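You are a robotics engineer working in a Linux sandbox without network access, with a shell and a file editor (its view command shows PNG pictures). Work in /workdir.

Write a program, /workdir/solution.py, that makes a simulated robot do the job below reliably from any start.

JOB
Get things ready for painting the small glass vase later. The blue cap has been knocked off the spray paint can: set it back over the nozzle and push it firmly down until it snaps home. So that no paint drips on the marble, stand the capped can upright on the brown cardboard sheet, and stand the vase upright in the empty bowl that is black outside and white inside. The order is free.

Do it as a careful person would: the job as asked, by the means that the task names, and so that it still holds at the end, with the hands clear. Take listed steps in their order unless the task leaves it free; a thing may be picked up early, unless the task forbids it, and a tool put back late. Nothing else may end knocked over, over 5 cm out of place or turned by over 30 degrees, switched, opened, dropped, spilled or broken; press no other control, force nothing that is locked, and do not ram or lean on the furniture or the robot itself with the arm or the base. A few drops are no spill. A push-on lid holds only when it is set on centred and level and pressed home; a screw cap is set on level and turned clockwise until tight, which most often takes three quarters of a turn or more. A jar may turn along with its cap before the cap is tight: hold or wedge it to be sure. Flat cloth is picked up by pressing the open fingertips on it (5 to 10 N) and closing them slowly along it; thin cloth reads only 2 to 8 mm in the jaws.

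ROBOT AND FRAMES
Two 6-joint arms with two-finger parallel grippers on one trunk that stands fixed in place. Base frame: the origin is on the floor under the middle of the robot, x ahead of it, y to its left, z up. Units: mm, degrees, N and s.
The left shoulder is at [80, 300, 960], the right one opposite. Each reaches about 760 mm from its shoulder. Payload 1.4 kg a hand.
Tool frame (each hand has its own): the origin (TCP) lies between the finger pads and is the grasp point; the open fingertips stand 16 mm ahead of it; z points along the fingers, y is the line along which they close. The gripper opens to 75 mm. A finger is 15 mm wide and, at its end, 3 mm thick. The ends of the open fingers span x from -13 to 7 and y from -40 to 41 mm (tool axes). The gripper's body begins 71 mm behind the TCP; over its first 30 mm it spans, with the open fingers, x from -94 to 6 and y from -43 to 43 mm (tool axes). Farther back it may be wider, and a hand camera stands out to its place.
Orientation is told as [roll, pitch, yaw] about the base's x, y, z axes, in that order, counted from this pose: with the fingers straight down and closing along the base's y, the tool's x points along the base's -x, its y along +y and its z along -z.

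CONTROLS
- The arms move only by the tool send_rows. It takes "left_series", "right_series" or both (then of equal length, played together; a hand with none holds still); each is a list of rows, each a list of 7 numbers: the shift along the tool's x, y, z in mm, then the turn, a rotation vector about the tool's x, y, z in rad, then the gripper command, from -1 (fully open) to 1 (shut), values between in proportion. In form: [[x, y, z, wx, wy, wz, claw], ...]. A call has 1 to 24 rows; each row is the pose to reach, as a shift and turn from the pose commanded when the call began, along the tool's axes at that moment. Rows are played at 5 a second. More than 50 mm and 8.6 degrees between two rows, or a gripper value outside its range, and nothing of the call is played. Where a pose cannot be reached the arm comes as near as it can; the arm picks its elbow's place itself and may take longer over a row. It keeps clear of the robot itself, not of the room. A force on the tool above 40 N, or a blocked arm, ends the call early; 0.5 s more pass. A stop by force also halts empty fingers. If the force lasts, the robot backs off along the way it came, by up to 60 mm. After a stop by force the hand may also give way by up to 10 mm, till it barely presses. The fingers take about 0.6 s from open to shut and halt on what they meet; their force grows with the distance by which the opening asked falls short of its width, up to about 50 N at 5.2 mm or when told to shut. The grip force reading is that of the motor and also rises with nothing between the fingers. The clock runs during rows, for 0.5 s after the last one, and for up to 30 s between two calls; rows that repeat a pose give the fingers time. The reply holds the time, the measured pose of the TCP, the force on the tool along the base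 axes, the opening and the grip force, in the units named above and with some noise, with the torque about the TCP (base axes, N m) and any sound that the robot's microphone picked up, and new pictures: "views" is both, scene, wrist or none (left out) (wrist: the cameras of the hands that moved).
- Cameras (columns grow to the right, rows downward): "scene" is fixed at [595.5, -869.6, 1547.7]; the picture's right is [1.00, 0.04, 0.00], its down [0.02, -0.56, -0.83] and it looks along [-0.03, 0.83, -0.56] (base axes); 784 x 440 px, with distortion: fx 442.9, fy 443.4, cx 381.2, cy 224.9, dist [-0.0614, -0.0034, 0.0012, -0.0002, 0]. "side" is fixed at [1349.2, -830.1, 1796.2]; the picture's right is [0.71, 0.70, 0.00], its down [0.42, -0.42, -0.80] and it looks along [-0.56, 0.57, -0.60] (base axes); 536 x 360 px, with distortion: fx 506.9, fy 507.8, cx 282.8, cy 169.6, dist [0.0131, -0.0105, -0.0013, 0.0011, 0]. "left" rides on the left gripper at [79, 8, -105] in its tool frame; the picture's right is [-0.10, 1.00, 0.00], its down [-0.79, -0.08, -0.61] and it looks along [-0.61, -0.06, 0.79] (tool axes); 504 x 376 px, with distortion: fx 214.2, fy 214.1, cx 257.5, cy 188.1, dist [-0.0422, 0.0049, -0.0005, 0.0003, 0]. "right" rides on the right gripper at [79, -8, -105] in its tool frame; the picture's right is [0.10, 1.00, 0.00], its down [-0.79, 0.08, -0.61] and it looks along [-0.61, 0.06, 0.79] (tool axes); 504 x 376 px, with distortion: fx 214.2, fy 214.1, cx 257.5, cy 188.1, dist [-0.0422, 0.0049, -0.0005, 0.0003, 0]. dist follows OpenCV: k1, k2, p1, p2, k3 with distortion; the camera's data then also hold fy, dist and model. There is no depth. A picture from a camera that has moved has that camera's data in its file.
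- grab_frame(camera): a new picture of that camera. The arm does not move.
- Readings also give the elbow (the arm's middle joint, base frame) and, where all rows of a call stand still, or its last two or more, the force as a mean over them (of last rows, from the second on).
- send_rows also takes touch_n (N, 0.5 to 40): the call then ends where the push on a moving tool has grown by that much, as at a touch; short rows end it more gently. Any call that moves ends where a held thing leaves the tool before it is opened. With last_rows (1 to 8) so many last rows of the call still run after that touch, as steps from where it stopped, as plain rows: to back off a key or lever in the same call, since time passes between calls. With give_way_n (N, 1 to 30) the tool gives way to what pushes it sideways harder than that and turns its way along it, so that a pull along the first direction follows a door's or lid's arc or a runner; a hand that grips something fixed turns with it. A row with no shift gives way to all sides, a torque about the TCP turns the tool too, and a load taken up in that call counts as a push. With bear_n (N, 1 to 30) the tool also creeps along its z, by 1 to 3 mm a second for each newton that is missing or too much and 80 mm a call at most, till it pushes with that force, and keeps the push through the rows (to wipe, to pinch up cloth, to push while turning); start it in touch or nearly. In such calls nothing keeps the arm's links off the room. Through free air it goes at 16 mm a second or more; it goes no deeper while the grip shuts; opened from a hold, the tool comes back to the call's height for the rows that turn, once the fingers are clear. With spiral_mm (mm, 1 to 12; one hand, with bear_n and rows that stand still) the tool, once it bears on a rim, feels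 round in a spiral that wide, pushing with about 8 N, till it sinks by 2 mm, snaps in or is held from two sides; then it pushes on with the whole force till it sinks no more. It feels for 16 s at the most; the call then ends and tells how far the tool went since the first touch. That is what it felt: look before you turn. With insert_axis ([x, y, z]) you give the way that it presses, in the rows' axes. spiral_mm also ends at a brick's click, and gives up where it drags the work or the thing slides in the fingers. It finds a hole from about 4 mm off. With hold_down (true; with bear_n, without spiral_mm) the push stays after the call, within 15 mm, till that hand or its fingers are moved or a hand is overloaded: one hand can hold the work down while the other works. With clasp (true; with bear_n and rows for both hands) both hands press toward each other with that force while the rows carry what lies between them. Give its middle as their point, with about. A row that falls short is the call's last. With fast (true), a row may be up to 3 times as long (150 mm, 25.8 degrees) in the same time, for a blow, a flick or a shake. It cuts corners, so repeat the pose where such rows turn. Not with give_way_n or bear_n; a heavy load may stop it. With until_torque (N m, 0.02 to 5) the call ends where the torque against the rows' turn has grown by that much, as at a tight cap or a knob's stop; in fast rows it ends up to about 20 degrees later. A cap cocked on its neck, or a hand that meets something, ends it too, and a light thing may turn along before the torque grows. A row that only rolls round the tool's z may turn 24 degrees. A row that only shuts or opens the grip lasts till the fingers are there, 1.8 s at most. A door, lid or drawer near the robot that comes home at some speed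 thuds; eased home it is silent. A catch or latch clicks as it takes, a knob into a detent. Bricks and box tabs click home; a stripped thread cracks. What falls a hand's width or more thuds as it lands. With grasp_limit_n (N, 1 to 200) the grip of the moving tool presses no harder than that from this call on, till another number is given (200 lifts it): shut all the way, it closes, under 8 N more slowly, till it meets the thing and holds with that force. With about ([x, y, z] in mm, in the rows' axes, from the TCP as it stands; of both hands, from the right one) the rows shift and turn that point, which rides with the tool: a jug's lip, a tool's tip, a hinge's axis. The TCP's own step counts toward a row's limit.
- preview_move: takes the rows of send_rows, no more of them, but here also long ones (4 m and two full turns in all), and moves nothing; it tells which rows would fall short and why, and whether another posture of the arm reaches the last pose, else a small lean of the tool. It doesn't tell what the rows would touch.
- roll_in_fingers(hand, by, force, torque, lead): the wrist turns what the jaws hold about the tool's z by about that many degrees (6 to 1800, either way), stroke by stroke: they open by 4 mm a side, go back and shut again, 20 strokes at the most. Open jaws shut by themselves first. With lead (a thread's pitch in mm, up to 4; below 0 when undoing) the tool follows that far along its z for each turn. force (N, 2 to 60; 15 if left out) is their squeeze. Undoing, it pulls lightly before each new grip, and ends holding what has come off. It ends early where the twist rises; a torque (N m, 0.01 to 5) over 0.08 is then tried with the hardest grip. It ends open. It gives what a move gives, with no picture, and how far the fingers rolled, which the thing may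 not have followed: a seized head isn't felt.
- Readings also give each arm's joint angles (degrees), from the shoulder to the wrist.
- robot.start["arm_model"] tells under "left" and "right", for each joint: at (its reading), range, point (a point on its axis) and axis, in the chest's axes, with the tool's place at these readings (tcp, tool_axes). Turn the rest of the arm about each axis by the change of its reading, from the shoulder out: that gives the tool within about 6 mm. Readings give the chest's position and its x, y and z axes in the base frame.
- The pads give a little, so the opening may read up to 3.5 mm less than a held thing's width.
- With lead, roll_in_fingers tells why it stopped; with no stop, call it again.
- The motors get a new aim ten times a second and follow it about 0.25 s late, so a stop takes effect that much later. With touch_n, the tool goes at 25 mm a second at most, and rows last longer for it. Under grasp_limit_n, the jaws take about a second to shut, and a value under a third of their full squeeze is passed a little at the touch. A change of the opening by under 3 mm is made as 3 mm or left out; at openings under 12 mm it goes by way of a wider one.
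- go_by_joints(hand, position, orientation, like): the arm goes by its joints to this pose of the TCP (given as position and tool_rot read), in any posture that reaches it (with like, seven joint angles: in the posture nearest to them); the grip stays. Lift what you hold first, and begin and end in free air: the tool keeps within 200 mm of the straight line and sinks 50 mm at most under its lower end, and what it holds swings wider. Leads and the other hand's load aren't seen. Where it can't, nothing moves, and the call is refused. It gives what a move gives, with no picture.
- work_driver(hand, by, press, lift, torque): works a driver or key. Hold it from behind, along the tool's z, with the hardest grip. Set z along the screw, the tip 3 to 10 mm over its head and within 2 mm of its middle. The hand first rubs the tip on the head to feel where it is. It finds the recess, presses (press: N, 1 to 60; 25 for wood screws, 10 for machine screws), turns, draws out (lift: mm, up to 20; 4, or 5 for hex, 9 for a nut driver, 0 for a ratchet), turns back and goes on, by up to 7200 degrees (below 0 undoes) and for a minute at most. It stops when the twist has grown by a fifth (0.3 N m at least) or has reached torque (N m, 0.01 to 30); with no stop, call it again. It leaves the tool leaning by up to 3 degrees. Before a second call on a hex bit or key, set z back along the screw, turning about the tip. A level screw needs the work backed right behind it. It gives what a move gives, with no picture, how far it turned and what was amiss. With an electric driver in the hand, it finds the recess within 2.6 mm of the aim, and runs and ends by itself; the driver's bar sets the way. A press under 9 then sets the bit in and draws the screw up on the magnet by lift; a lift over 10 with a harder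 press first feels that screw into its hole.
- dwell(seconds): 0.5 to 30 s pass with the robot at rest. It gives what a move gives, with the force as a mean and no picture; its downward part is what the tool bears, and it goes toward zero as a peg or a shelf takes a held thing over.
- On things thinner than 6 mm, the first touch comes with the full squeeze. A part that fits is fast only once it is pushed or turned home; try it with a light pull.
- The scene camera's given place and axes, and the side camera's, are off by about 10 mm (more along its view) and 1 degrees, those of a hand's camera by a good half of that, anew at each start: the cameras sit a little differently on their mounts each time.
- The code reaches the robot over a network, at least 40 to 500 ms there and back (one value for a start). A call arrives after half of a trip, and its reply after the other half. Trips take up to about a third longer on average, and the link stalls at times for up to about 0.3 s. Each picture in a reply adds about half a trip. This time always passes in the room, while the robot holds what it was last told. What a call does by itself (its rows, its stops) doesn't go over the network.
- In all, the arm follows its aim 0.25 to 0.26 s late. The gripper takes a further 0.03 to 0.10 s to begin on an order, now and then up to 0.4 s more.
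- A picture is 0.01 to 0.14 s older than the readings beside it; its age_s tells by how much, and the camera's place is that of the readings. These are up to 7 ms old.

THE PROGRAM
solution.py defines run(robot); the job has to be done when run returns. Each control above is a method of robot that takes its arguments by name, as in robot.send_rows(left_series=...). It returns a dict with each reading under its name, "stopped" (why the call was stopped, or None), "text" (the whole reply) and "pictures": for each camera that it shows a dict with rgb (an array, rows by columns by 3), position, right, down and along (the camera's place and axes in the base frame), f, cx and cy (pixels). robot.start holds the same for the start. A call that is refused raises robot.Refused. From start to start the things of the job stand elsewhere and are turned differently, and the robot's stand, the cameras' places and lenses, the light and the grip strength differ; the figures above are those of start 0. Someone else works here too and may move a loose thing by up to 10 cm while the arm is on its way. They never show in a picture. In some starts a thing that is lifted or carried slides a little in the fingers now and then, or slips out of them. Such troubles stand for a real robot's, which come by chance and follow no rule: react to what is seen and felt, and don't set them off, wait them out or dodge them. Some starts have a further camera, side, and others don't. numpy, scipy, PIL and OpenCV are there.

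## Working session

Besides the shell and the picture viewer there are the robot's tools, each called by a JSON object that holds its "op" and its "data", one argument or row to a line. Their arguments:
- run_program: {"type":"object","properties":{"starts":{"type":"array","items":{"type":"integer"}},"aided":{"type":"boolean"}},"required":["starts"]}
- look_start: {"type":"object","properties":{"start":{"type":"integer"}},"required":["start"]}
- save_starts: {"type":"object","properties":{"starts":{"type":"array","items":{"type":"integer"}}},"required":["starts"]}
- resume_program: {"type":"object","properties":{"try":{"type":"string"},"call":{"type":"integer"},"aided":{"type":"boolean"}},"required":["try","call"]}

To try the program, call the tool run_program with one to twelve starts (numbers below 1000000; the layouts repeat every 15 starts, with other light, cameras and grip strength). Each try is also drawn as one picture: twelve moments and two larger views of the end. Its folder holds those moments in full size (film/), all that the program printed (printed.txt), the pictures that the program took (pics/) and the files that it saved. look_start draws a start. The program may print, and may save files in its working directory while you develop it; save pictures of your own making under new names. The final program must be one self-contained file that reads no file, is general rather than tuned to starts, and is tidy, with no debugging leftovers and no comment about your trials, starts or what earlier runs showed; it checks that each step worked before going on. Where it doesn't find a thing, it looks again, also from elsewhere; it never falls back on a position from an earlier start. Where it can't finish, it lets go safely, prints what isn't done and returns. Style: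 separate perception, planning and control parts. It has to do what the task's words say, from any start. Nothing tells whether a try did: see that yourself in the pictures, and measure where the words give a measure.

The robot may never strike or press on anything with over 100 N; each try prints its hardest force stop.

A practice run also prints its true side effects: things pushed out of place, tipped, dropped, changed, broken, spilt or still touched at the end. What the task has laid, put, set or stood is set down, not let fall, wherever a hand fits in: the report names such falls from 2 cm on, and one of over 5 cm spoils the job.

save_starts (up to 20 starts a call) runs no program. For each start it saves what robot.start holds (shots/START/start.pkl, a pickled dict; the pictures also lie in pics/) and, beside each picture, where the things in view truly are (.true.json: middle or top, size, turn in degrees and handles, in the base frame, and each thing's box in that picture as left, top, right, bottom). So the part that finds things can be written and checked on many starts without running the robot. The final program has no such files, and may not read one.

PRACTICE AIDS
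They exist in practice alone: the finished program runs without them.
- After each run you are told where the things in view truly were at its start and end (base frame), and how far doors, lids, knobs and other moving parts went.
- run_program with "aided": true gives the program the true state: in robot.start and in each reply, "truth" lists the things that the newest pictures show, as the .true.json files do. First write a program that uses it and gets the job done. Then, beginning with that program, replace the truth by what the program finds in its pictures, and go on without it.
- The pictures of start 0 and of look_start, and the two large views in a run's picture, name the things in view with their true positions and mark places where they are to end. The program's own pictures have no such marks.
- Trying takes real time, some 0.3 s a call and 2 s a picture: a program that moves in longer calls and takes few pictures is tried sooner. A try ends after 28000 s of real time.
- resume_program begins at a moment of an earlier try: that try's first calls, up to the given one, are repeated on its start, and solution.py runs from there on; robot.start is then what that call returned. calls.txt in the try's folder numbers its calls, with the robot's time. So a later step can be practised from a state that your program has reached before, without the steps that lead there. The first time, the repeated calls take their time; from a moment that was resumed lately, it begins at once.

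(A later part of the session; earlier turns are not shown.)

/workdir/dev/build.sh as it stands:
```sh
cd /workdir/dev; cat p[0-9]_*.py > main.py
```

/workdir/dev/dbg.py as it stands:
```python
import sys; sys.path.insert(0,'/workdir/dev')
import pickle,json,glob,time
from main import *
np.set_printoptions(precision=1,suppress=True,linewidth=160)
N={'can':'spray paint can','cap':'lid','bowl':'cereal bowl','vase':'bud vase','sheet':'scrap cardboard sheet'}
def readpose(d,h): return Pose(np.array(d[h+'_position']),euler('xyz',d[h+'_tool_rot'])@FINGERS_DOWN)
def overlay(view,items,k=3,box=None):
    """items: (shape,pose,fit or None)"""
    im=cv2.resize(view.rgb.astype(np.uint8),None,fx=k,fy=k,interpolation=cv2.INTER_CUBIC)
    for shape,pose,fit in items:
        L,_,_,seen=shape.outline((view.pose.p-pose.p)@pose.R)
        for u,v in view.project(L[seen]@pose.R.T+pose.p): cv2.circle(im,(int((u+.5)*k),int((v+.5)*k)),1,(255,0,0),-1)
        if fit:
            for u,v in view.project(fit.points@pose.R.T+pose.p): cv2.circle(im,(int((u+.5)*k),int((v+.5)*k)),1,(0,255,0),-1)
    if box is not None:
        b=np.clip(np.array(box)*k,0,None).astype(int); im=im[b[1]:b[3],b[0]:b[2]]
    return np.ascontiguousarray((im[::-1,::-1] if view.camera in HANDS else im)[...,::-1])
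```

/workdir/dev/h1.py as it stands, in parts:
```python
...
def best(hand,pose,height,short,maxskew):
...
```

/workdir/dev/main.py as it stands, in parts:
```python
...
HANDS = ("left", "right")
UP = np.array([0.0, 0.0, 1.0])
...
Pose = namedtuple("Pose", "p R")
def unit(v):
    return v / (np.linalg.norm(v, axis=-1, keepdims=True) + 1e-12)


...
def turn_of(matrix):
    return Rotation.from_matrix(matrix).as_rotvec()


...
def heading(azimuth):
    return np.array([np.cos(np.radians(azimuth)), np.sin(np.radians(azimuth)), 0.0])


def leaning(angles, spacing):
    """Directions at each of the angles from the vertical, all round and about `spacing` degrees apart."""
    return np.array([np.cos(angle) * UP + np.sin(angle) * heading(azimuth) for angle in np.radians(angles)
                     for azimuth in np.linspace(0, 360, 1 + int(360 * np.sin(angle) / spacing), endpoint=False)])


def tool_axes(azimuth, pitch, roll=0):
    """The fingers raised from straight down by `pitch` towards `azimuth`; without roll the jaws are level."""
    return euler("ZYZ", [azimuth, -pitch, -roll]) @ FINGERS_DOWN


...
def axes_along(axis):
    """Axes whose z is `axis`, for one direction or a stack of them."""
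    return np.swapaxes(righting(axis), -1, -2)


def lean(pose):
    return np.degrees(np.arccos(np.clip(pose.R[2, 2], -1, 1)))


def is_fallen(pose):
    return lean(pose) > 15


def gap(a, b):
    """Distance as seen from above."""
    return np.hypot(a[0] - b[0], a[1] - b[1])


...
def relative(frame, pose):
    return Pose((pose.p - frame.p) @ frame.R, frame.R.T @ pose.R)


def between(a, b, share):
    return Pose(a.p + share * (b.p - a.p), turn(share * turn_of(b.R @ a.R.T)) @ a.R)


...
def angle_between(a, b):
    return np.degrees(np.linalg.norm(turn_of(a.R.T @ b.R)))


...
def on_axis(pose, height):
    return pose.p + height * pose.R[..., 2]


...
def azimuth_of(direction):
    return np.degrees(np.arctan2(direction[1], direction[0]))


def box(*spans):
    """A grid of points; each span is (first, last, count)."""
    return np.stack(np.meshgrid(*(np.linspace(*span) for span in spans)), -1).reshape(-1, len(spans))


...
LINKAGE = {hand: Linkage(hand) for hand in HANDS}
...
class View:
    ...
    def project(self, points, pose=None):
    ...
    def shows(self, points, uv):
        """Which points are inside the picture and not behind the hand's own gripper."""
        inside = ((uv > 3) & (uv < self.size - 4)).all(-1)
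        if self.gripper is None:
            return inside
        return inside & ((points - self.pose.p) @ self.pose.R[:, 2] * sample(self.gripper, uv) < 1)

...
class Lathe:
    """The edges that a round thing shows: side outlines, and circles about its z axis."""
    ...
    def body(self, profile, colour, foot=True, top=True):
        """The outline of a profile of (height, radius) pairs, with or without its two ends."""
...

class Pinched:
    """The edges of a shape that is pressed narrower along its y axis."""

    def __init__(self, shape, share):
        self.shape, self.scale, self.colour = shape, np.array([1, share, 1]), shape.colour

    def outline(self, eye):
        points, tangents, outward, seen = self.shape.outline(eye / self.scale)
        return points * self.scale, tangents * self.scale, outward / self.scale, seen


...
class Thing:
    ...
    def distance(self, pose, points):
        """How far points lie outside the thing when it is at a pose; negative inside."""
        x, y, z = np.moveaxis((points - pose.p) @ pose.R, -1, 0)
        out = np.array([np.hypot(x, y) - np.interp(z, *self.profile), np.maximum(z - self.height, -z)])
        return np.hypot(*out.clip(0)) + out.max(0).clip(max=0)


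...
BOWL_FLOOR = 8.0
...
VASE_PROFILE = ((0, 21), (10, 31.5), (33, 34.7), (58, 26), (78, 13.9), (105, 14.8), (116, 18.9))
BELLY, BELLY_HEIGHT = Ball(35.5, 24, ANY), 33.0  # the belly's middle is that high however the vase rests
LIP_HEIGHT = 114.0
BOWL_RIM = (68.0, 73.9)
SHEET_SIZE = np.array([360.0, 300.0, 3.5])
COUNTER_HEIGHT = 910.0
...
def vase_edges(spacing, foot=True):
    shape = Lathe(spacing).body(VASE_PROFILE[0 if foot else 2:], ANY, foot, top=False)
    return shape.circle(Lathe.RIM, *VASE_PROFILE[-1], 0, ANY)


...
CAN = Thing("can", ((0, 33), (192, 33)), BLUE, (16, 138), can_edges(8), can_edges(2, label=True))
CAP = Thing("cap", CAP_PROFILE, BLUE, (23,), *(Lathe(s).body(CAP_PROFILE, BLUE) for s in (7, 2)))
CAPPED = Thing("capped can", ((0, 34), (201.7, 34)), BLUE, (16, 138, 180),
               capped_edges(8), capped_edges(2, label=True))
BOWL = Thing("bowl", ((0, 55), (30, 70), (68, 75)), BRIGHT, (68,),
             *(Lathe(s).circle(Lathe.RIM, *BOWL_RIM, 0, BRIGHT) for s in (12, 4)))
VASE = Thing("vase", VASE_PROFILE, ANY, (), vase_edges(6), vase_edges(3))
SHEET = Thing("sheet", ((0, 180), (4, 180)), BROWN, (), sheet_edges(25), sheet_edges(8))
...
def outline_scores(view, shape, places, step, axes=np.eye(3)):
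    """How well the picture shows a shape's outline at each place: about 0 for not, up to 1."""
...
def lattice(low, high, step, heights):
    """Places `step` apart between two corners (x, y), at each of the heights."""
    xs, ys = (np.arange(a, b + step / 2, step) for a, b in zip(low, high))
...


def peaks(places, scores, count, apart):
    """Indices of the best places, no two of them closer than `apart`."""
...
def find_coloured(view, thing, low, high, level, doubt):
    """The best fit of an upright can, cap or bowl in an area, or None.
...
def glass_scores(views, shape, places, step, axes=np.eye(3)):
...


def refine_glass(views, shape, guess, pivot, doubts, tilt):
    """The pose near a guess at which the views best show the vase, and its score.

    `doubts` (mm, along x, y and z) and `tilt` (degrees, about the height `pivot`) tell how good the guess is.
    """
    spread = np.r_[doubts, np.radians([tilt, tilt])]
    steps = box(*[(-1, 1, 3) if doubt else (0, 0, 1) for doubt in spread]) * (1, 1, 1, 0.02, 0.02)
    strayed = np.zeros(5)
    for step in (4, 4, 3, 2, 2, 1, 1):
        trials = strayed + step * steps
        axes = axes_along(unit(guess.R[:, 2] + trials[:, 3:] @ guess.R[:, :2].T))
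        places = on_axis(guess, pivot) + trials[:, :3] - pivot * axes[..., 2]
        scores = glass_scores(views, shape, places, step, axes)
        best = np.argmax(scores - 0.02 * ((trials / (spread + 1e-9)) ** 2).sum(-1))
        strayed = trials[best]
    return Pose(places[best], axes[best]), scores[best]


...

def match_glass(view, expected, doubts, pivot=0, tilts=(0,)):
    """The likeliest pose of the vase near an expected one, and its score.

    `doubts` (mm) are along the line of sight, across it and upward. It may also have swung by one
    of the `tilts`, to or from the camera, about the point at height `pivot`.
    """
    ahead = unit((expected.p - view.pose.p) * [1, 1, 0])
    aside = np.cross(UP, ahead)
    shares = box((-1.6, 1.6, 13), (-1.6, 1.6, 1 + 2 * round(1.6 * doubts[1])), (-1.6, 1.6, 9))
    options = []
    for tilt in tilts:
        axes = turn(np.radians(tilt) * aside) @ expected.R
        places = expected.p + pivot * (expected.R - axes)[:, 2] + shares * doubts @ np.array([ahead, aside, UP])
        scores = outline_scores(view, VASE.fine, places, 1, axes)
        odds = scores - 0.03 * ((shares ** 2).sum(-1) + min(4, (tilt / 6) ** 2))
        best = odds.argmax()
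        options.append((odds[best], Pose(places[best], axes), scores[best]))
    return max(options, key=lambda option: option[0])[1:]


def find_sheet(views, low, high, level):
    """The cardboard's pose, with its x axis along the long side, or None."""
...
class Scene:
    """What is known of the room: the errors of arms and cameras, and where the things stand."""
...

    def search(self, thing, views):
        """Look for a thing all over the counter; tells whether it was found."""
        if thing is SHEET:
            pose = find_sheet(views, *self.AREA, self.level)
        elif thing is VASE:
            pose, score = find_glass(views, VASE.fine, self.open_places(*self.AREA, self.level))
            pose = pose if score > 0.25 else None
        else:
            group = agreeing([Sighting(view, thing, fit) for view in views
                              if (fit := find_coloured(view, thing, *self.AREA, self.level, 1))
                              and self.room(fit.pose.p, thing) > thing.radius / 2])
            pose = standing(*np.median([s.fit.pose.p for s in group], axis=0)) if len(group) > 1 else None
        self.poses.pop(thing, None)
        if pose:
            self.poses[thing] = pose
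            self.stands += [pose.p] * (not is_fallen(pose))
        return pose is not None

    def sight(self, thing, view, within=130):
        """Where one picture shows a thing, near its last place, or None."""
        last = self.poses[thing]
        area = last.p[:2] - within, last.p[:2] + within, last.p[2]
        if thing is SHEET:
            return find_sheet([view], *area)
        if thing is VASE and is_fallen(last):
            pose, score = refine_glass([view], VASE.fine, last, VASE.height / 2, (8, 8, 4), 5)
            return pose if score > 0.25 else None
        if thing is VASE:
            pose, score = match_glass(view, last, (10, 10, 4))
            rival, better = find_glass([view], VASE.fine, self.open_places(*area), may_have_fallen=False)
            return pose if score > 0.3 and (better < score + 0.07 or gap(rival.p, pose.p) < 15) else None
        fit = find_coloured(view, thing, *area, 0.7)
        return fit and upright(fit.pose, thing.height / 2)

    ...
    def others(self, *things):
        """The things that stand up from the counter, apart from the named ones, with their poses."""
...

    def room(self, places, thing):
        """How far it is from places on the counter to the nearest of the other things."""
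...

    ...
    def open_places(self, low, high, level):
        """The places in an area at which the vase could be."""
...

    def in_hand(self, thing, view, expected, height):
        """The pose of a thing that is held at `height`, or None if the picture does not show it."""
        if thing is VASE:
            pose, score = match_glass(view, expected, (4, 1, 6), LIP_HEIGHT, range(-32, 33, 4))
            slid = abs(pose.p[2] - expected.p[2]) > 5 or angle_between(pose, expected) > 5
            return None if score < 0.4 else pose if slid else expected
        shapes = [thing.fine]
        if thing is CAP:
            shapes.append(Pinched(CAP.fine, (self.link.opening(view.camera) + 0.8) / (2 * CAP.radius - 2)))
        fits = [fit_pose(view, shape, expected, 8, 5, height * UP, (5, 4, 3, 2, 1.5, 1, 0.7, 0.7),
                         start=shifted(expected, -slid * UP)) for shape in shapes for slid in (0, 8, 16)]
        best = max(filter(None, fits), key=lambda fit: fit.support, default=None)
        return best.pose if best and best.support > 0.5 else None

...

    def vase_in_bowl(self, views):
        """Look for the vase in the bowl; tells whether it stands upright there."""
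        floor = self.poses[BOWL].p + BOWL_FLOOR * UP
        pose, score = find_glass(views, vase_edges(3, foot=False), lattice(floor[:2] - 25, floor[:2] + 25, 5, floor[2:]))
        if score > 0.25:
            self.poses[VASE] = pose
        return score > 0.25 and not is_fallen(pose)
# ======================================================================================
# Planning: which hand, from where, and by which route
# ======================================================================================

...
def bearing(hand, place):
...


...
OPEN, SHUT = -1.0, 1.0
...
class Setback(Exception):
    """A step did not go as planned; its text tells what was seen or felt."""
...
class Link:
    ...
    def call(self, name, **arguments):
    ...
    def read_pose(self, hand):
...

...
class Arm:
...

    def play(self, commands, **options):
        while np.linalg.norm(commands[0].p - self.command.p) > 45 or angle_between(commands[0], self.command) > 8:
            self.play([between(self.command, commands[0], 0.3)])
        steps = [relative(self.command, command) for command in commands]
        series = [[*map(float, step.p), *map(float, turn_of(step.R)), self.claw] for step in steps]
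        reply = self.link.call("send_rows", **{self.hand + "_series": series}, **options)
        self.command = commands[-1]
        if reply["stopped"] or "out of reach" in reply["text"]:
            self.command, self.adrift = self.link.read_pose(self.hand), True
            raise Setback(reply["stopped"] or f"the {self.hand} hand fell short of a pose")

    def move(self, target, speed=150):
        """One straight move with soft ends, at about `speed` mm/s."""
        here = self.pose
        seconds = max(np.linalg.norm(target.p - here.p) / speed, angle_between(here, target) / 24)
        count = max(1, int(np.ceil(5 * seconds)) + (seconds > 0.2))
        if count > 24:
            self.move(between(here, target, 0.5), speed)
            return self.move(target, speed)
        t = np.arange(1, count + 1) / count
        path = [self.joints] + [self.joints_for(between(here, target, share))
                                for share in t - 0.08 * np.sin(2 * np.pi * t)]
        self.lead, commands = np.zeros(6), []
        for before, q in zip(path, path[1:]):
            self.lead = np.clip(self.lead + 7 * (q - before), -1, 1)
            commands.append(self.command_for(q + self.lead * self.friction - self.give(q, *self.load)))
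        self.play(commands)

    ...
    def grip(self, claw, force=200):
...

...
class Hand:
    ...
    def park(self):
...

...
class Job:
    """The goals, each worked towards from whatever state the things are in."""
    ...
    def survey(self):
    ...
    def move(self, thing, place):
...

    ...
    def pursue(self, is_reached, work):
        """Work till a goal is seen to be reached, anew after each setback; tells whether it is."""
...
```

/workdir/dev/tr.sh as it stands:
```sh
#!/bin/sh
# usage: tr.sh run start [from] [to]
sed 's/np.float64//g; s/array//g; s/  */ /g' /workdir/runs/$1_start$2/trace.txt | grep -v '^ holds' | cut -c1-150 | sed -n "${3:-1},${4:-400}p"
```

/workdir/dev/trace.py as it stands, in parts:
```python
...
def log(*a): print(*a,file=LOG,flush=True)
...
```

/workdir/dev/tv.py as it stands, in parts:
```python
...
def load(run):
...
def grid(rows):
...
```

```bash
cd /workdir/dev; cat > y2.py <<'E'
import sys; sys.path.insert(0,'/workdir/dev')
import importlib.util
spec=importlib.util.spec_from_file_location('tw','/workdir/dev/trace.py'); T=importlib.util.module_from_spec(spec); spec.loader.exec_module(T)
M=T.M
from main import *
def go(robot):
    rng=np.random.default_rng(int(np.asarray(robot.start['pictures']['scene']['rgb']).sum())%100000)
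    job=M.Job(robot); job.survey(); sc=job.scene; P=job.planner
    hand=job.hands['left']; arm=hand.arm
    def once(f):
        done=[]
        def work(): f(); done.append(1)
        return job.pursue(lambda:bool(done),work)
    edge=sc.poses[CAP].p[0]-120; v,b=sc.poses[VASE].p,sc.poses[BOWL].p
    for i in range(5000):
        c=v+rng.uniform(0,.6)*(b-v)+rng.normal(size=3)*[40,40,0]; az=bearing('left',c)+rng.normal()*80; c[2]=sc.level
        if min(sc.room(c+d*heading(az),VASE) for d in(0,50,100,130))>48 and min(c[0],(c+130*heading(az))[0])>edge+50 and sc.room(c-50*heading(az),VASE)>35 and gap(c,LINKAGE['left'].base)<600: break
    print('topple at',c.round(),'rel',round(az-bearing('left',c)))
    once(lambda:job.move(VASE,c))
    def topple():
        c=sc.poses[VASE].p; R=tool_axes(bearing('left',c),48); at=lambda d,z:Pose(c+d*heading(az)+z*UP-R@[0,0,10],R)
        arm.grip(0.9); arm.move(at(-50,170)); arm.move(at(-50,100)); arm.move(at(38,96),30); arm.move(at(20,170)); arm.grip(OPEN); hand.park()
    if sc.poses.get(VASE) and not is_fallen(sc.poses[VASE]): once(topple)
    sc.poses.pop(VASE,None); T.log('TOPPLED',T.STATE['rec'].n)
    print('result',job.pursue(job.vase_is_in_bowl,job.stand_vase_in_bowl))
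M.run=go
run=T.run
E
cp y2.py ../solution.py
```

```text
(no output)
```

{"op": "run_program", "data": {
  "starts": [14,4,9],
  "aided": true
}}

```text
start 14: the program ran to its end; ended at 389 s after 230 calls; force stops 0; side effects: bud vase tipped; picture: runs/027_start14/film.png
truly, at the start (base frame, mm): spray paint can middle [605.0, -62.0, 998.0], turned -27.0 degrees; spray card top [581.0, -315.0, 913.0], turned -179.0 degrees; bud vase middle [431.0, 201.0, 968.0], turned 1.0 degrees; cereal bowl middle [653.0, 143.0, 944.0], turned -81.0 degrees; scrap cardboard sheet middle [581.0, -315.0, 912.0], turned -179.0 degrees; lid middle [520.0, 30.0, 933.0], turned -90.0 degrees; top tool unit drawer middle [649.0, -517.0, 771.0], slid to 0.0 (shut 0.0, open 475.0); potting scoop middle [550.0, -650.0, 931.0], turned 0.0 degrees; spray button middle [605.0, -62.0, 1096.0], slid to -0.0 (shut 0.0, open 3.0); left pot cupboard door middle [452.0, 431.0, 484.0], turned to 0.0 degrees (shut 0.0, open 108.0)
truly, at the end (base frame, mm): spray paint can middle [605.0, -62.0, 998.0], turned -27.0 degrees; spray card top [581.0, -315.0, 913.0], turned -179.0 degrees; bud vase middle [542.0, 261.0, 940.0], turned -96.0 degrees; cereal bowl middle [653.0, 143.0, 944.0], turned -81.0 degrees; scrap cardboard sheet middle [581.0, -315.0, 912.0], turned -179.0 degrees; spray button middle [605.0, -62.0, 1096.0], slid to -0.0 (shut 0.0, open 3.0); lid middle [520.0, 30.0, 933.0], turned -90.0 degrees
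truly, parts that move: top tool unit drawer slides from 0 (shut) to 475 (open) mm: 0 at the start, 0 to 0 on the way, 0 at the end; spray button slides from 0 (shut) to 3 (open) mm: -0 at the start, -0 to -0 on the way, -0 at the end; left pot cupboard door turns from 0 (shut) to 108 (open) degrees: 0 at the start, 0 to 0 on the way, 0 at the end
topple at [453. 203. 908.] rel 56
Setback: the vase is not where it was
Setback: the vase is not where it was
Setback: send_rows was refused: row 9 steps farther than a row can; nothing moved
Setback: send_rows was refused: row 9 steps farther than a row can; nothing moved
Setback: send_rows was refused: row 9 steps farther than a row can; nothing moved
Setback: send_rows was refused: row 9 steps farther than a row can; nothing moved
Setback: send_rows was refused: row 9 steps farther than a row can; nothing moved
Setback: send_rows was refused: row 9 steps farther than a row can; nothing moved
Setback: send_rows was refused: row 9 steps farther than a row can; nothing moved
Setback: send_rows was refused: row 9 steps farther than a row can; nothing moved
Setback: send_rows was refused: row 9 steps farther than a row can; nothing moved
Setback: send_rows was refused: row 9 steps farther than a row can; nothing moved
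Setback: send_rows was refused: row 9 steps farther than a row can; nothing moved
result False

start 4: the program ran to its end; ended at 911 s after 512 calls; force stops 0; side effects: bud vase tipped; picture: runs/027_start4/film.png
truly, at the start (base frame, mm): spray paint can middle [531.0, -155.0, 998.0], turned -101.0 degrees; spray card top [545.0, -345.0, 913.0], turned 0.0 degrees; bud vase middle [561.0, 76.0, 968.0], turned 90.0 degrees; cereal bowl middle [548.0, 254.0, 944.0], turned 147.0 degrees; scrap cardboard sheet middle [545.0, -345.0, 912.0], turned 0.0 degrees; lid middle [470.0, -20.0, 933.0], turned -90.0 degrees; spray button middle [531.0, -155.0, 1096.0], slid to -0.0 (shut 0.0, open 3.0); left pot cupboard door middle [402.0, 381.0, 484.0], turned to 0.0 degrees (shut 0.0, open 108.0)
truly, at the end (base frame, mm): spray paint can middle [531.0, -155.0, 998.0], turned -101.0 degrees; spray card top [545.0, -345.0, 913.0], turned 0.0 degrees; bud vase middle [688.0, 103.0, 940.0], turned 82.0 degrees; cereal bowl middle [548.0, 254.0, 944.0], turned 147.0 degrees; spray button middle [531.0, -155.0, 1096.0], slid to -0.0 (shut 0.0, open 3.0); scrap cardboard sheet middle [545.0, -345.0, 912.0], turned 0.0 degrees; lid middle [470.0, -20.0, 933.0], turned -90.0 degrees; clay plant pot middle [730.0, 400.0, 969.0], turned -90.0 degrees
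truly, parts that move: spray button slides from 0 (shut) to 3 (open) mm: -0 at the start, -0 to -0 on the way, -0 at the end; left pot cupboard door turns from 0 (shut) to 108 (open) degrees: 0 at the start, 0 to 0 on the way, 0 at the end
topple at [570. 115. 911.] rel 21
Setback: the vase is not where it was
Setback: the vase is not where it was
Setback: the vase is not where it was
Setback: the vase is not where it was
Setback: the vase is not where it was
Setback: the vase is not where it was
Setback: the vase is not where it was
Setback: the vase is not where it was
Setback: the jaws read 0 mm, not the vase's width
Setback: the jaws read 0 mm, not the vase's width
Setback: the jaws read 0 mm, not the vase's width
Setback: the vase is not where it was
result False

start 9: the program ran to its end; ended at 293 s after 169 calls; force stops 0; side effects: bud vase tipped; picture: runs/027_start9/film.png
truly, at the start (base frame, mm): spray paint can middle [617.0, -141.0, 998.0], turned 25.0 degrees; spray card top [575.0, -385.0, 913.0], turned 87.0 degrees; bud vase middle [496.0, 183.0, 968.0], turned 9.0 degrees; cereal bowl middle [710.0, 104.0, 944.0], turned 164.0 degrees; scrap cardboard sheet middle [575.0, -385.0, 912.0], turned 87.0 degrees; lid middle [570.0, -20.0, 933.0], turned -90.0 degrees; spray button middle [617.0, -141.0, 1096.0], slid to -0.0 (shut 0.0, open 3.0); left pot cupboard door middle [502.0, 381.0, 484.0], turned to 0.0 degrees (shut 0.0, open 108.0)
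truly, at the end (base frame, mm): spray paint can middle [617.0, -141.0, 998.0], turned 25.0 degrees; spray card top [575.0, -385.0, 913.0], turned 87.0 degrees; bud vase middle [678.0, 240.0, 940.0], turned 127.0 degrees; cereal bowl middle [710.0, 104.0, 944.0], turned 164.0 degrees; spray button middle [617.0, -141.0, 1096.0], slid to -0.0 (shut 0.0, open 3.0); scrap cardboard sheet middle [575.0, -385.0, 912.0], turned 87.0 degrees; lid middle [570.0, -20.0, 933.0], turned -90.0 degrees
truly, parts that move: spray button slides from 0 (shut) to 3 (open) mm: -0 at the start, -0 to -0 on the way, -0 at the end; left pot cupboard door turns from 0 (shut) to 108 (open) degrees: 0 at the start, 0 to 0 on the way, 0 at the end
topple at [573. 238. 908.] rel 6
Setback: the vase is not where it was
Setback: the vase lies where no hand can take it
Setback: the vase lies where no hand can take it
Setback: the vase lies where no hand can take it
result False
```

```bash
cd /workdir/dev; for s in 14 9; do sh tr.sh 027 $s | sed -n '/TOPPLED/,$p' | head -14; done;  sh tr.sh 027 4 | sed -n '/TOPPLED/,$p' | head -75
```

```text
TOPPLED 111
 vase_is_in_bowl [call 111 t 216.1 cpu 93]
 glance bowl [call 111 t 216.1 cpu 93]
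 v27 le sight bowl 1.00 [651.7 144.5 907.4] T 653,143,910 /0 
 vase_in_bowl False rival 0.27 mid [636.3 136.7 958.1] lean 62 az -131 T 542,261,889 /100
 stand_vase_in_bowl [call 117 t 220.9 cpu 99]
 fetch vase [651.7 144.5 915.4] [call 117 t 220.9 cpu 99]
 stand_vase_up [call 117 t 220.9 cpu 99]
 pinch 111 5.0 left p55 a-65 r45
 stand_up left left p55 a-65 r45 [call 117 t 220.9 cpu 99]
 v30 le sight vase 0.19 None T 542,261,889 /100 
PRINT Setback: the vase is not where it was
 released can: T 605,-62,910 /0; cap: T 520,30,910 /0; vase: T 542,261,889 /100;
 vase_is_in_bowl [call 125 t 245.7 cpu 100]
TOPPLED 151
 vase_is_in_bowl [call 151 t 268.0 cpu 110]
 glance bowl [call 151 t 268.0 cpu 110]
 v34 le sight bowl 1.00 [712.1 101.7 906.8] T 710,104,910 /0 
 vase_in_bowl False rival 0.27 mid [721.8 89.7 943.9] lean 99 az -5 T 678,240,887 /100
 stand_vase_in_bowl [call 157 t 272.3 cpu 115]
 fetch vase [712.1 101.7 914.8] [call 157 t 272.3 cpu 115]
 stand_vase_up [call 157 t 272.3 cpu 115]
 pinch 111 -inf None
 pinch 30 -inf None
PRINT Setback: the vase lies where no hand can take it
 vase_is_in_bowl [call 157 t 272.3 cpu 116]
 glance bowl [call 157 t 272.3 cpu 116]
 v37 le sight bowl 1.00 [713. 101.3 906.9] T 710,104,910 /0 
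TOPPLED 78
 vase_is_in_bowl [call 78 t 154.8 cpu 69]
 glance bowl [call 78 t 154.8 cpu 69]
 v16 le sight bowl 0.91 [541.8 249.2 910.2] T 548,254,910 /0 
 vase_in_bowl False rival 0.22 mid [537.4 234.7 960.9] lean 65 az -94 T 688,103,890 /100
 stand_vase_in_bowl [call 84 t 159.4 cpu 74]
 fetch vase [541.8 249.2 918.2] [call 84 t 159.4 cpu 74]
 search vase mid [661.9 114.9 965.5] lean 33 az 69 T 688,103,890 /100 rival 0.34 mid [661.9 114.9 965.5] lean 33 az 69
 stand_vase_up [call 106 t 188.6 cpu 92]
 pinch 111 6.4 left p60 a1 r-30
 stand_up left left p60 a1 r-30 [call 106 t 188.6 cpu 93]
 v27 le sight vase 0.31 mid [662.9 116.9 964.5] lean 31 az 68 T 688,103,890 /100 
 v28 le sight vase 0.46 mid [662.9 123.9 971.5] lean 30 az 78 T 688,103,890 /100 
 v29 le sight vase 0.33 mid [663.9 122.9 971.5] lean 31 az 79 T 688,103,890 /100 
 v30 le sight vase 0.26 mid [664.9 120.9 972.5] lean 28 az 78 T 688,103,890 /100 
 v31 le sight vase 0.25 None T 688,103,890 /100 
PRINT Setback: the vase is not where it was
 released can: T 531,-155,910 /0; cap: T 470,-20,910 /0; vase: T 688,103,890 /100;
 vase_is_in_bowl [call 133 t 243.2 cpu 96]
 glance bowl [call 133 t 243.2 cpu 96]
 v32 le sight bowl 0.92 [541.5 249.6 910.2] T 548,254,910 /0 
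 vase_in_bowl False rival 0.26 mid [555.1 265.1 964.2] lean 59 az -15 T 688,103,890 /100
 stand_vase_in_bowl [call 139 t 247.6 cpu 100]
 fetch vase [541.5 249.6 918.2] [call 139 t 247.6 cpu 100]
 stand_vase_up [call 139 t 247.6 cpu 100]
 pinch 111 6.2 left p55 a-35 r-15
 stand_up left left p55 a-35 r-15 [call 139 t 247.6 cpu 101]
 v35 le sight vase 0.07 None T 688,103,890 /100 
PRINT Setback: the vase is not where it was
 released can: T 531,-155,910 /0; cap: T 470,-20,910 /0; vase: T 688,103,890 /100;
 vase_is_in_bowl [call 147 t 266.8 cpu 101]
 glance bowl [call 147 t 266.8 cpu 101]
 v36 le sight bowl 0.92 [541.6 249.5 910.7] T 548,254,910 /0 
 vase_in_bowl False rival 0.24 mid [555.3 264. 963.9] lean 58 az -12 T 688,103,890 /100
 stand_vase_in_bowl [call 153 t 271.2 cpu 106]
 fetch vase [541.6 249.5 918.7] [call 153 t 271.2 cpu 106]
 search vase mid [660.9 114.9 965.5] lean 33 az 69 T 688,103,890 /100 rival 0.34 mid [660.9 114.9 965.5] lean 33 az 69
 stand_vase_up [call 175 t 300.5 cpu 128]
 pinch 111 6.4 left p60 a1 r-30
 stand_up left left p60 a1 r-30 [call 175 t 300.5 cpu 129]
 v47 le sight vase 0.30 mid [664.9 118.9 967.5] lean 29 az 66 T 688,103,890 /100 
 v48 le sight vase 0.41 mid [666.9 124.9 975.5] lean 30 az 78 T 688,103,890 /100 
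 v49 le sight vase 0.25 mid [664.9 123.9 970.5] lean 30 az 78 T 688,103,890 /100 
 v50 le sight vase 0.23 None T 688,103,890 /100 
PRINT Setback: the vase is not where it was
 released can: T 531,-155,910 /0; cap: T 470,-20,910 /0; vase: T 688,103,890 /100;
 vase_is_in_bowl [call 194 t 351.3 cpu 131]
 glance bowl [call 194 t 351.3 cpu 131]
 v51 le sight bowl 0.92 [541.6 249. 910.1] T 548,254,910 /0 
 vase_in_bowl False rival 0.23 mid [555.3 266.6 964.2] lean 59 az -15 T 688,103,890 /100
 stand_vase_in_bowl [call 200 t 355.7 cpu 136]
 fetch vase [541.6 249. 918.1] [call 200 t 355.7 cpu 136]
 search vase mid [661. 114.5 964.7] lean 32 az 68 T 688,103,890 /100 rival 0.33 mid [661. 114.5 964.7] lean 32 az 68
 stand_vase_up [call 222 t 385.5 cpu 156]
 pinch 111 6.5 left p60 a0 r-30
 stand_up left left p60 a0 r-30 [call 222 t 385.5 cpu 156]
 v62 le sight vase 0.30 mid [662. 116.5 965.7] lean 30 az 67 T 688,103,890 /100 
 v63 le sight vase 0.47 mid [661. 123.5 972.7] lean 29 az 78 T 688,103,890 /100 
 v64 le sight vase 0.34 mid [664. 123.5 969.7] lean 30 az 83 T 688,103,890 /100 
 v65 le sight vase 0.28 mid [665. 122.5 971.7] lean 30 az 76 T 688,103,890 /100 
 v66 le sight vase 0.22 None T 688,103,890 /100 
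PRINT Setback: the vase is not where it was
 released can: T 531,-155,910 /0; cap: T 470,-20,910 /0; vase: T 688,103,890 /100;
 vase_is_in_bowl [call 246 t 439.2 cpu 159]
 glance bowl [call 246 t 439.2 cpu 159]
 v67 le sight bowl 0.92 [541.6 249.5 910.7] T 548,254,910 /0 
 vase_in_bowl False rival 0.26 mid [555.3 263.5 963.9] lean 58 az -13 T 688,103,890 /100
 stand_vase_in_bowl [call 252 t 443.6 cpu 164]
 fetch vase [541.6 249.5 918.7] [call 252 t 443.6 cpu 164]
 stand_vase_up [call 252 t 443.6 cpu 164]
 pinch 111 5.7 left p55 a-35 r-15
 stand_up left left p55 a-35 r-15 [call 252 t 443.6 cpu 164]
 v70 le sight vase 0.07 None T 688,103,890 /100 
PRINT Setback: the vase is not where it was
 released can: T 531,-155,910 /0; cap: T 470,-20,910 /0; vase: T 688,103,890 /100;
```

```bash
cd /workdir/dev; cat > b2.py <<'E'
from tv import *
def sheet_of(V,pose,h=190,n=4):
    row=[]
    for v in V:
        c=on_axis(pose,58)
        uv=v.project(np.array([c+[x,y,z] for x in(-70,70) for y in(-70,70) for z in(-40,50)])); b=np.r_[uv.min(0),uv.max(0)]
        if v.shows(c[None],v.project(c[None]))[0]:
            im=overlay(v,[(VASE.coarse,pose,None)],3,b); s=h/im.shape[0]; row.append(cv2.resize(im,None,fx=s,fy=s,interpolation=cv2.INTER_AREA)[:h,:int(1.5*h)])
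    return [row[i:i+n] for i in range(0,len(row),n)]
if __name__=='__main__':
    V,d=load('027_start4'); S=V[19:27]; print([v.camera for v in S])
    T=np.array(S[-1].r['truth']['vase']['centre']); best=[]
    for az in range(0,360,15):
        ax=heading(az)*np.cos(np.radians(10))-UP*np.sin(np.radians(10))
        p,s=refine_glass(S,VASE.fine,Pose(T-58*ax,axes_along(ax)),33,(15,15,3),8); best.append((s,az,p))
    s,az,p=max(best,key=lambda b:b[0]); print(s,az,on_axis(p,58),lean(p),[round(float(outline_scores(v,VASE.fine,p.p[None],1,p.R)[0]),2) for v in S])
    q=S[-1].r; q=V[27].r['poses']['vase']; print([round(float(outline_scores(v,VASE.fine,q.p[None],1,q.R)[0]),2) for v in S])
    cv2.imwrite('b1.png',grid(sheet_of(S,p)))
E
python3 b2.py
```

```text
['left', 'left', 'left', 'right', 'right', 'right', 'scene', 'side']
0.32414720663101115 345 [681.9  96.7 936.9] 104.89752173754006 [0.38, 0.46, 0.31, 0.29, 0.22, 0.26, 0.41, 0.26]
[0.34, 0.4, 0.33, 0.25, 0.4, 0.27, 0.44, 0.28]
```

View /workdir/dev/b1.png

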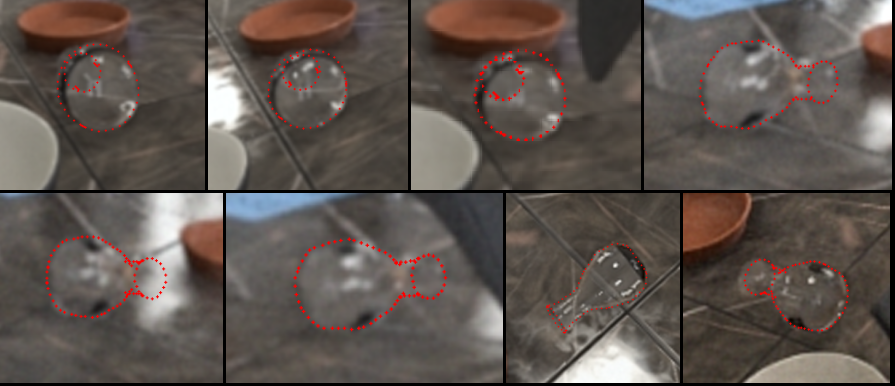

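```bash
cd /workdir/dev; python3 - <<'E'
def sub(s,a,b,n=1):
    assert s.count(a)>=1,a
    return s.replace(a,b) if n==0 else s.replace(a,b,n)
s=open('p1_see.py').read()
s=sub(s,'''class Pinched:''','''class Bellied(Lathe):
    """A round thing whose belly hides the edges that lie behind it."""

    def outline(self, eye):
        points, tangents, outward, seen = super().outline(eye)
        ray, to_belly = unit(points - eye[..., None, :]), BELLY_HEIGHT * UP - points
        along = (to_belly * ray).sum(-1)
        return points, tangents, outward, seen & ((along > 0) | ((to_belly ** 2).sum(-1) - along ** 2 > 30 ** 2))


class Pinched:''')
s=sub(s,'shape = Lathe(spacing).body(VASE_PROFILE','shape = Bellied(spacing).body(VASE_PROFILE')
s=sub(s,'LIP_HEIGHT = 114.0\n','LIP_HEIGHT = 114.0\nLYING = 100  # the lean of the vase on its side\n')
a=s.index('def refine_glass('); b=s.index('def match_glass')
s=s[:a]+'''def refine_glass(views, shape, guess, pivot, doubt, turn_doubt):
    """The pose near a guess at which the views best show the resting vase, and its score.

    The point at height `pivot` is known within `doubt` mm, a fallen vase's direction within `turn_doubt` degrees.
    """
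    axis, fallen = guess.R[:, 2], is_fallen(guess)
    aside = unit(np.cross(UP, axis))
    propped = fallen and lean(guess) < LYING - 5
    spread = np.array([doubt, doubt, 4 * fallen, np.radians(turn_doubt) * fallen, np.radians(turn_doubt) * propped])
    steps = box(*[(-1, 1, 3) if width else (0, 0, 1) for width in spread]) * (1, 1, 1, 0.02, 0.02)
    strayed = np.zeros(5)
    for step in (4, 4, 3, 2, 2, 1, 1):
        trials = strayed + step * steps
        axes = axes_along(unit(axis + trials[:, 3:] @ [aside, np.cross(axis, aside)]))
        places = on_axis(guess, pivot) + trials[:, :3] - pivot * axes[..., 2]
        scores = glass_scores(views, shape, places, step, axes)
        best = np.argmax(scores - 0.02 * ((trials / (spread + 1e-9)) ** 2).sum(-1))
        strayed = trials[best]
    return Pose(places[best], axes[best]), scores[best]


def find_glass(views, shape, places, can_rest=None):
    """The vase's likeliest pose with its belly over one of the places, and its score.

    It is taken to stand, unless `can_rest` is given to tell which of a stack of fallen poses it could keep.
    """
    bellies = places + BELLY_HEIGHT * UP
    bellies = bellies[peaks(bellies, glass_scores(views, BELLY, bellies, 6), 8, 20) or [0]]
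    options = []
    for leans, handicap in (((0,), 0), ((LYING,), 0.02), ((35, 50, 65, 80), 0.04))[:3 if can_rest else 1]:
        turns = axes_along(leaning(leans, 12))
        axes, middles = np.tile(turns, (len(bellies), 1, 1)), np.repeat(bellies, len(turns), 0)
        feet = middles - BELLY_HEIGHT * axes[..., 2]
        if handicap:
            kept = can_rest(Pose(feet, axes))
            feet, axes, middles = feet[kept], axes[kept], middles[kept]
        if len(feet):
            scores = glass_scores(views, VASE.coarse, feet, 6, axes)
            for i in peaks(middles + 30 * axes[..., 2], scores, 3, 20) or [0]:
                pose, score = refine_glass(views, shape, Pose(feet[i], axes[i]), BELLY_HEIGHT, 15, 12)
                options.append((score - handicap, pose, score))
    DEBUG[:] = options
    return max(options, key=lambda option: option[0])[1:]


DEBUG = []


'''+s[b:]
open('p1_see.py','w').write(s)

s=open('p2_scene.py').read()
s=sub(s,'''    def search(self, thing, views):
        """Look for a thing all over the counter; tells whether it was found."""
        if thing is SHEET:
            pose = find_sheet(views, *self.AREA, self.level)
''','''    def search(self, thing, views, area=AREA):
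        """Look for a thing all over an area of the counter; tells whether it was found."""
        if thing is SHEET:
            pose = find_sheet(views, *area, self.level)
''')
s=sub(s,'self.open_places(*self.AREA, self.level))','self.open_places(*area, self.level), self.can_rest)')
s=sub(s,'find_coloured(view, thing, *self.AREA, self.level, 1))','find_coloured(view, thing, *area, self.level, 1))')
s=sub(s,'VASE.height / 2, (8, 8, 4), 5)','VASE.height / 2, 8, 5)')
s=sub(s,', may_have_fallen=False)',')')
s=sub(s,'''    def in_hand(''','''    def can_rest(self, poses):
        """Which of a stack of poses the fallen vase could keep: flat and free, or with its neck against something."""
        free = np.full(len(poses.p), np.inf)
        for (other, pose), (height, radius) in product(self.others(VASE).items(), VASE_PROFILE[3:]):
            free = np.minimum(free, other.distance(pose, on_axis(poses, height)) - radius)
        return (free > -15) & ((poses.R[:, 2, 2] < 0) | (free < 12))

    def in_hand(''')
a=s.index('    def vase_in_bowl(')
s=s[:a]+'''    def vase_in_bowl(self, views):
        """Whether the views show the vase standing upright in the bowl."""
        floor = self.poses[BOWL].p + BOWL_FLOOR * UP
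        places = lattice(floor[:2] - 25, floor[:2] + 25, 5, floor[2:])
        pose, score = find_glass(views, vase_edges(3, foot=False), places, lambda poses: poses.R[:, 2, 2] > 0)
        stands = score > 0.25 and not is_fallen(pose)
        if stands:
            self.poses[VASE] = pose
        return stands
'''
open('p2_scene.py','w').write(s)

s=open('p4_ctl.py').read()
a=s.index('    def play('); b=s.index('    def move(')
s=s[:a]+'''    def play(self, commands, **options):
        """Send the commands as rows, with more rows between those that are too far apart."""
        rows = []
        for last, command in zip([self.command] + commands, commands):
            parts = 1 + int(max(np.linalg.norm(command.p - last.p) / 48, angle_between(last, command) / 8.3))
            rows += [between(last, command, share) for share in np.arange(1, parts + 1) / parts]
        while rows:
            steps = [relative(self.command, row) for row in rows[:24]]
            series = [[*map(float, step.p), *map(float, turn_of(step.R)), self.claw] for step in steps]
            reply = self.link.call("send_rows", **{self.hand + "_series": series}, **options)
            self.command, rows = rows[len(steps) - 1], rows[24:]
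            if reply["stopped"] or "out of reach" in reply["text"]:
                self.command, self.adrift = self.link.read_pose(self.hand), True
                raise Setback(reply["stopped"] or f"the {self.hand} hand fell short of a pose")

'''+s[b:]
s=sub(s,'if count > 24:','if count > 22:')
open('p4_ctl.py','w').write(s)
E
sh build.sh; cat > g3.py <<'E'
from tv import *
import main as M
def scene_of(r):
    sc=Scene.__new__(Scene); sc.level=r['level']; sc.poses={t:r['poses'][t.name] for t in (CAN,CAP,CAPPED,BOWL) if t.name in r['poses']}; return sc
def surveys(V):
    """index ranges of complete look-abouts"""
    n=6+len({v.camera for v in V}-set(HANDS))
    return [V[i:i+n] for i in range(len(V)-n) if [v.camera for v in V[i:i+7]]==['left']*3+['right']*3+['scene'] and i>0]
def opts(): return ' '.join('%.2f/%.0f/%.0f'%(o[2],lean(o[1]),azimuth_of(o[1].R[:,2])) for o in sorted(M.DEBUG,key=lambda o:-o[0])[:5])
if __name__=='__main__':
  for run in sys.argv[1:]:
    V,d=load(run); SS=surveys(V); seen=set()
    for S in SS:
        t=S[-1].r['truth']['vase']; key=tuple(t['centre'])
        if key in seen: continue
        seen.add(key); sc=scene_of(S[-1].r); t0=time.time()
        p,s=find_glass(S,VASE.fine,sc.open_places(*Scene.AREA,sc.level),sc.can_rest)
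        print(run,t['centre'],t['tilt'],(on_axis(p,58)-t['centre']).round(),opts(),'%.0fs'%(time.time()-t0))
E
python3 g3.py 027_start4 027_start9 027_start14 024_start22 024_start24 019_start1 019_start5 020_start5 018_start1 2>&1 | tail -22
```

```text
027_start4 [688.0, 103.0, 940.0] 100 [-6. -4. -1.] 0.39/100/-7 0.28/100/36 0.28/100/38 0.23/0/0 0.26/63/148 23s
027_start9 [566.0, 231.0, 968.0] 0 [ 0.  0. -2.] 0.49/0/0 0.49/0/0 0.30/100/50 0.27/100/-166 0.26/100/13 24s
027_start14 [466.0, 153.0, 968.0] 0 [-1.  5. -2.] 0.50/0/0 0.28/100/57 0.26/100/156 0.22/100/7 0.23/77/-150 23s
027_start14 [542.0, 261.0, 940.0] 100 [-1.  4. -2.] 0.45/100/36 0.33/100/120 0.33/100/-6 0.32/70/-39 0.23/0/0 23s
024_start22 [534.0, 220.0, 968.0] 0 [ 7. -6. -0.] 0.55/0/0 0.28/100/70 0.27/66/-91 0.27/79/143 0.25/100/82 20s
024_start22 [543.0, 221.0, 968.0] 0 [ 7. -6. -0.] 0.56/0/0 0.32/100/69 0.28/100/1 0.28/81/-5 0.28/78/143 19s
024_start22 [647.0, 168.0, 940.0] 100 [ 9. -6. -0.] 0.50/100/-31 0.43/95/-10 0.34/100/158 0.27/0/0 0.27/0/0 22s
024_start24 [501.0, 214.0, 940.0] 100 [ 1. -0. -2.] 0.46/100/111 0.31/100/61 0.26/100/-18 0.20/0/0 0.18/0/0 23s
019_start1 [557.0, 58.0, 968.0] 0 [-2.  0. -0.] 0.49/0/0 0.30/100/-36 0.30/67/-50 0.28/100/117 0.28/100/-141 20s
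019_start1 [665.0, 208.0, 940.0] 100 [-12.  13.  -3.] 0.41/100/49 0.40/100/54 0.36/100/-1 0.28/52/-80 0.28/77/-49 21s
019_start5 [499.0, 123.0, 968.0] 0 [ 4.  3. -1.] 0.51/0/0 0.31/100/-19 0.28/75/-5 0.24/100/48 0.23/62/129 23s
019_start5 [591.0, 320.0, 940.0] 100 [ 5.  5. -2.] 0.43/100/15 0.33/100/58 0.24/100/-133 0.22/0/0 0.22/62/129 24s
Traceback (most recent call last):
  File "/workdir/dev/g3.py", line 12, in <module>
    V,d=load(run); SS=surveys(V); seen=set()
        ~~~~^^^^^
  File "/workdir/dev/tv.py", line 4, in load
    d=pickle.load(open(glob.glob(f'/workdir/runs/{run}')[0]+'/trace.pkl','rb')); V=[]
                  ~~~~^^^^^^^^^^^^^^^^^^^^^^^^^^^^^^^^^^^^^^^^^^^^^^^^^^^^^^^^
FileNotFoundError: [Errno 2] No such file or directory: '/workdir/runs/020_start5/trace.pkl'
```

{"op": "run_program", "data": {
  "starts": [14,4,9],
  "aided": true
}}

```text
start 14: the program ran to its end; ended at 427 s after 239 calls; force stops 0; side effects: none; picture: runs/028_start14/film.png
truly, at the start (base frame, mm): spray paint can middle [605.0, -62.0, 998.0], turned -27.0 degrees; spray card top [581.0, -315.0, 913.0], turned -179.0 degrees; bud vase middle [431.0, 201.0, 968.0], turned 1.0 degrees; cereal bowl middle [653.0, 143.0, 944.0], turned -81.0 degrees; scrap cardboard sheet middle [581.0, -315.0, 912.0], turned -179.0 degrees; lid middle [520.0, 30.0, 933.0], turned -90.0 degrees; top tool unit drawer middle [649.0, -517.0, 771.0], slid to 0.0 (shut 0.0, open 475.0); potting scoop middle [550.0, -650.0, 931.0], turned 0.0 degrees; spray button middle [605.0, -62.0, 1096.0], slid to -0.0 (shut 0.0, open 3.0); left pot cupboard door middle [452.0, 431.0, 484.0], turned to 0.0 degrees (shut 0.0, open 108.0)
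truly, at the end (base frame, mm): spray paint can middle [605.0, -62.0, 998.0], turned -27.0 degrees; spray card top [581.0, -315.0, 913.0], turned -179.0 degrees; bud vase middle [651.0, 138.0, 976.0], turned -34.0 degrees; cereal bowl middle [653.0, 143.0, 944.0], turned -81.0 degrees; scrap cardboard sheet middle [581.0, -315.0, 912.0], turned -179.0 degrees; spray button middle [605.0, -62.0, 1096.0], slid to -0.0 (shut 0.0, open 3.0); lid middle [520.0, 30.0, 933.0], turned -90.0 degrees
truly, parts that move: top tool unit drawer slides from 0 (shut) to 475 (open) mm: 0 at the start, 0 to 0 on the way, 0 at the end; spray button slides from 0 (shut) to 3 (open) mm: -0 at the start, -0 to -0 on the way, -0 at the end; left pot cupboard door turns from 0 (shut) to 108 (open) degrees: 0 at the start, 0 to 0 on the way, 0 at the end
topple at [494. 198. 908.] rel 46
Setback: the vase is not where it was
result True

start 4: the program ran to its end; ended at 306 s after 169 calls; force stops 0; side effects: bud vase tipped; bud vase was dropped, not set down; picture: runs/028_start4/film.png
truly, at the start (base frame, mm): spray paint can middle [531.0, -155.0, 998.0], turned -101.0 degrees; spray card top [545.0, -345.0, 913.0], turned 0.0 degrees; bud vase middle [561.0, 76.0, 968.0], turned 90.0 degrees; cereal bowl middle [548.0, 254.0, 944.0], turned 147.0 degrees; scrap cardboard sheet middle [545.0, -345.0, 912.0], turned 0.0 degrees; lid middle [470.0, -20.0, 933.0], turned -90.0 degrees; spray button middle [531.0, -155.0, 1096.0], slid to -0.0 (shut 0.0, open 3.0); left pot cupboard door middle [402.0, 381.0, 484.0], turned to 0.0 degrees (shut 0.0, open 108.0)
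truly, at the end (base frame, mm): spray paint can middle [531.0, -155.0, 998.0], turned -101.0 degrees; spray card top [545.0, -345.0, 913.0], turned 0.0 degrees; bud vase middle [717.0, -9.0, 940.0], turned 43.0 degrees; cereal bowl middle [548.0, 254.0, 944.0], turned 147.0 degrees; spray button middle [531.0, -155.0, 1096.0], slid to -0.0 (shut 0.0, open 3.0); scrap cardboard sheet middle [545.0, -345.0, 912.0], turned 0.0 degrees; lid middle [470.0, -20.0, 933.0], turned -90.0 degrees; clay plant pot middle [730.0, 400.0, 969.0], turned -90.0 degrees
truly, parts that move: spray button slides from 0 (shut) to 3 (open) mm: -0 at the start, -0 to -0 on the way, -0 at the end; left pot cupboard door turns from 0 (shut) to 108 (open) degrees: 0 at the start, 0 to 0 on the way, 0 at the end
topple at [610.  92. 910.] rel -158
>> 128 ['stopped in row 7 (left hand): the held thing left the tool; the commanded pose is now the measured one']
Setback: stopped in row 7 (left hand): the held thing left the tool; the commanded pose is now the measured one
Setback: the vase lies where no hand can take it
Setback: the vase lies where no hand can take it
Setback: the vase lies where no hand can take it
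result False

start 9: the program ran to its end; ended at 443 s after 276 calls; force stops 0; side effects: none; picture: runs/028_start9/film.png
truly, at the start (base frame, mm): spray paint can middle [617.0, -141.0, 998.0], turned 25.0 degrees; spray card top [575.0, -385.0, 913.0], turned 87.0 degrees; bud vase middle [496.0, 183.0, 968.0], turned 9.0 degrees; cereal bowl middle [710.0, 104.0, 944.0], turned 164.0 degrees; scrap cardboard sheet middle [575.0, -385.0, 912.0], turned 87.0 degrees; lid middle [570.0, -20.0, 933.0], turned -90.0 degrees; spray button middle [617.0, -141.0, 1096.0], slid to -0.0 (shut 0.0, open 3.0); left pot cupboard door middle [502.0, 381.0, 484.0], turned to 0.0 degrees (shut 0.0, open 108.0)
truly, at the end (base frame, mm): spray paint can middle [617.0, -141.0, 998.0], turned 25.0 degrees; spray card top [575.0, -385.0, 913.0], turned 87.0 degrees; bud vase middle [708.0, 96.0, 976.0], turned 28.0 degrees; cereal bowl middle [710.0, 104.0, 944.0], turned 164.0 degrees; spray button middle [617.0, -141.0, 1096.0], slid to -0.0 (shut 0.0, open 3.0); scrap cardboard sheet middle [575.0, -385.0, 912.0], turned 87.0 degrees; lid middle [570.0, -20.0, 933.0], turned -90.0 degrees
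truly, parts that move: spray button slides from 0 (shut) to 3 (open) mm: -0 at the start, -0 to -0 on the way, -0 at the end; left pot cupboard door turns from 0 (shut) to 108 (open) degrees: 0 at the start, 0 to 0 on the way, 0 at the end
topple at [574. 238. 909.] rel 6
Setback: the vase is not where it was
result True
```

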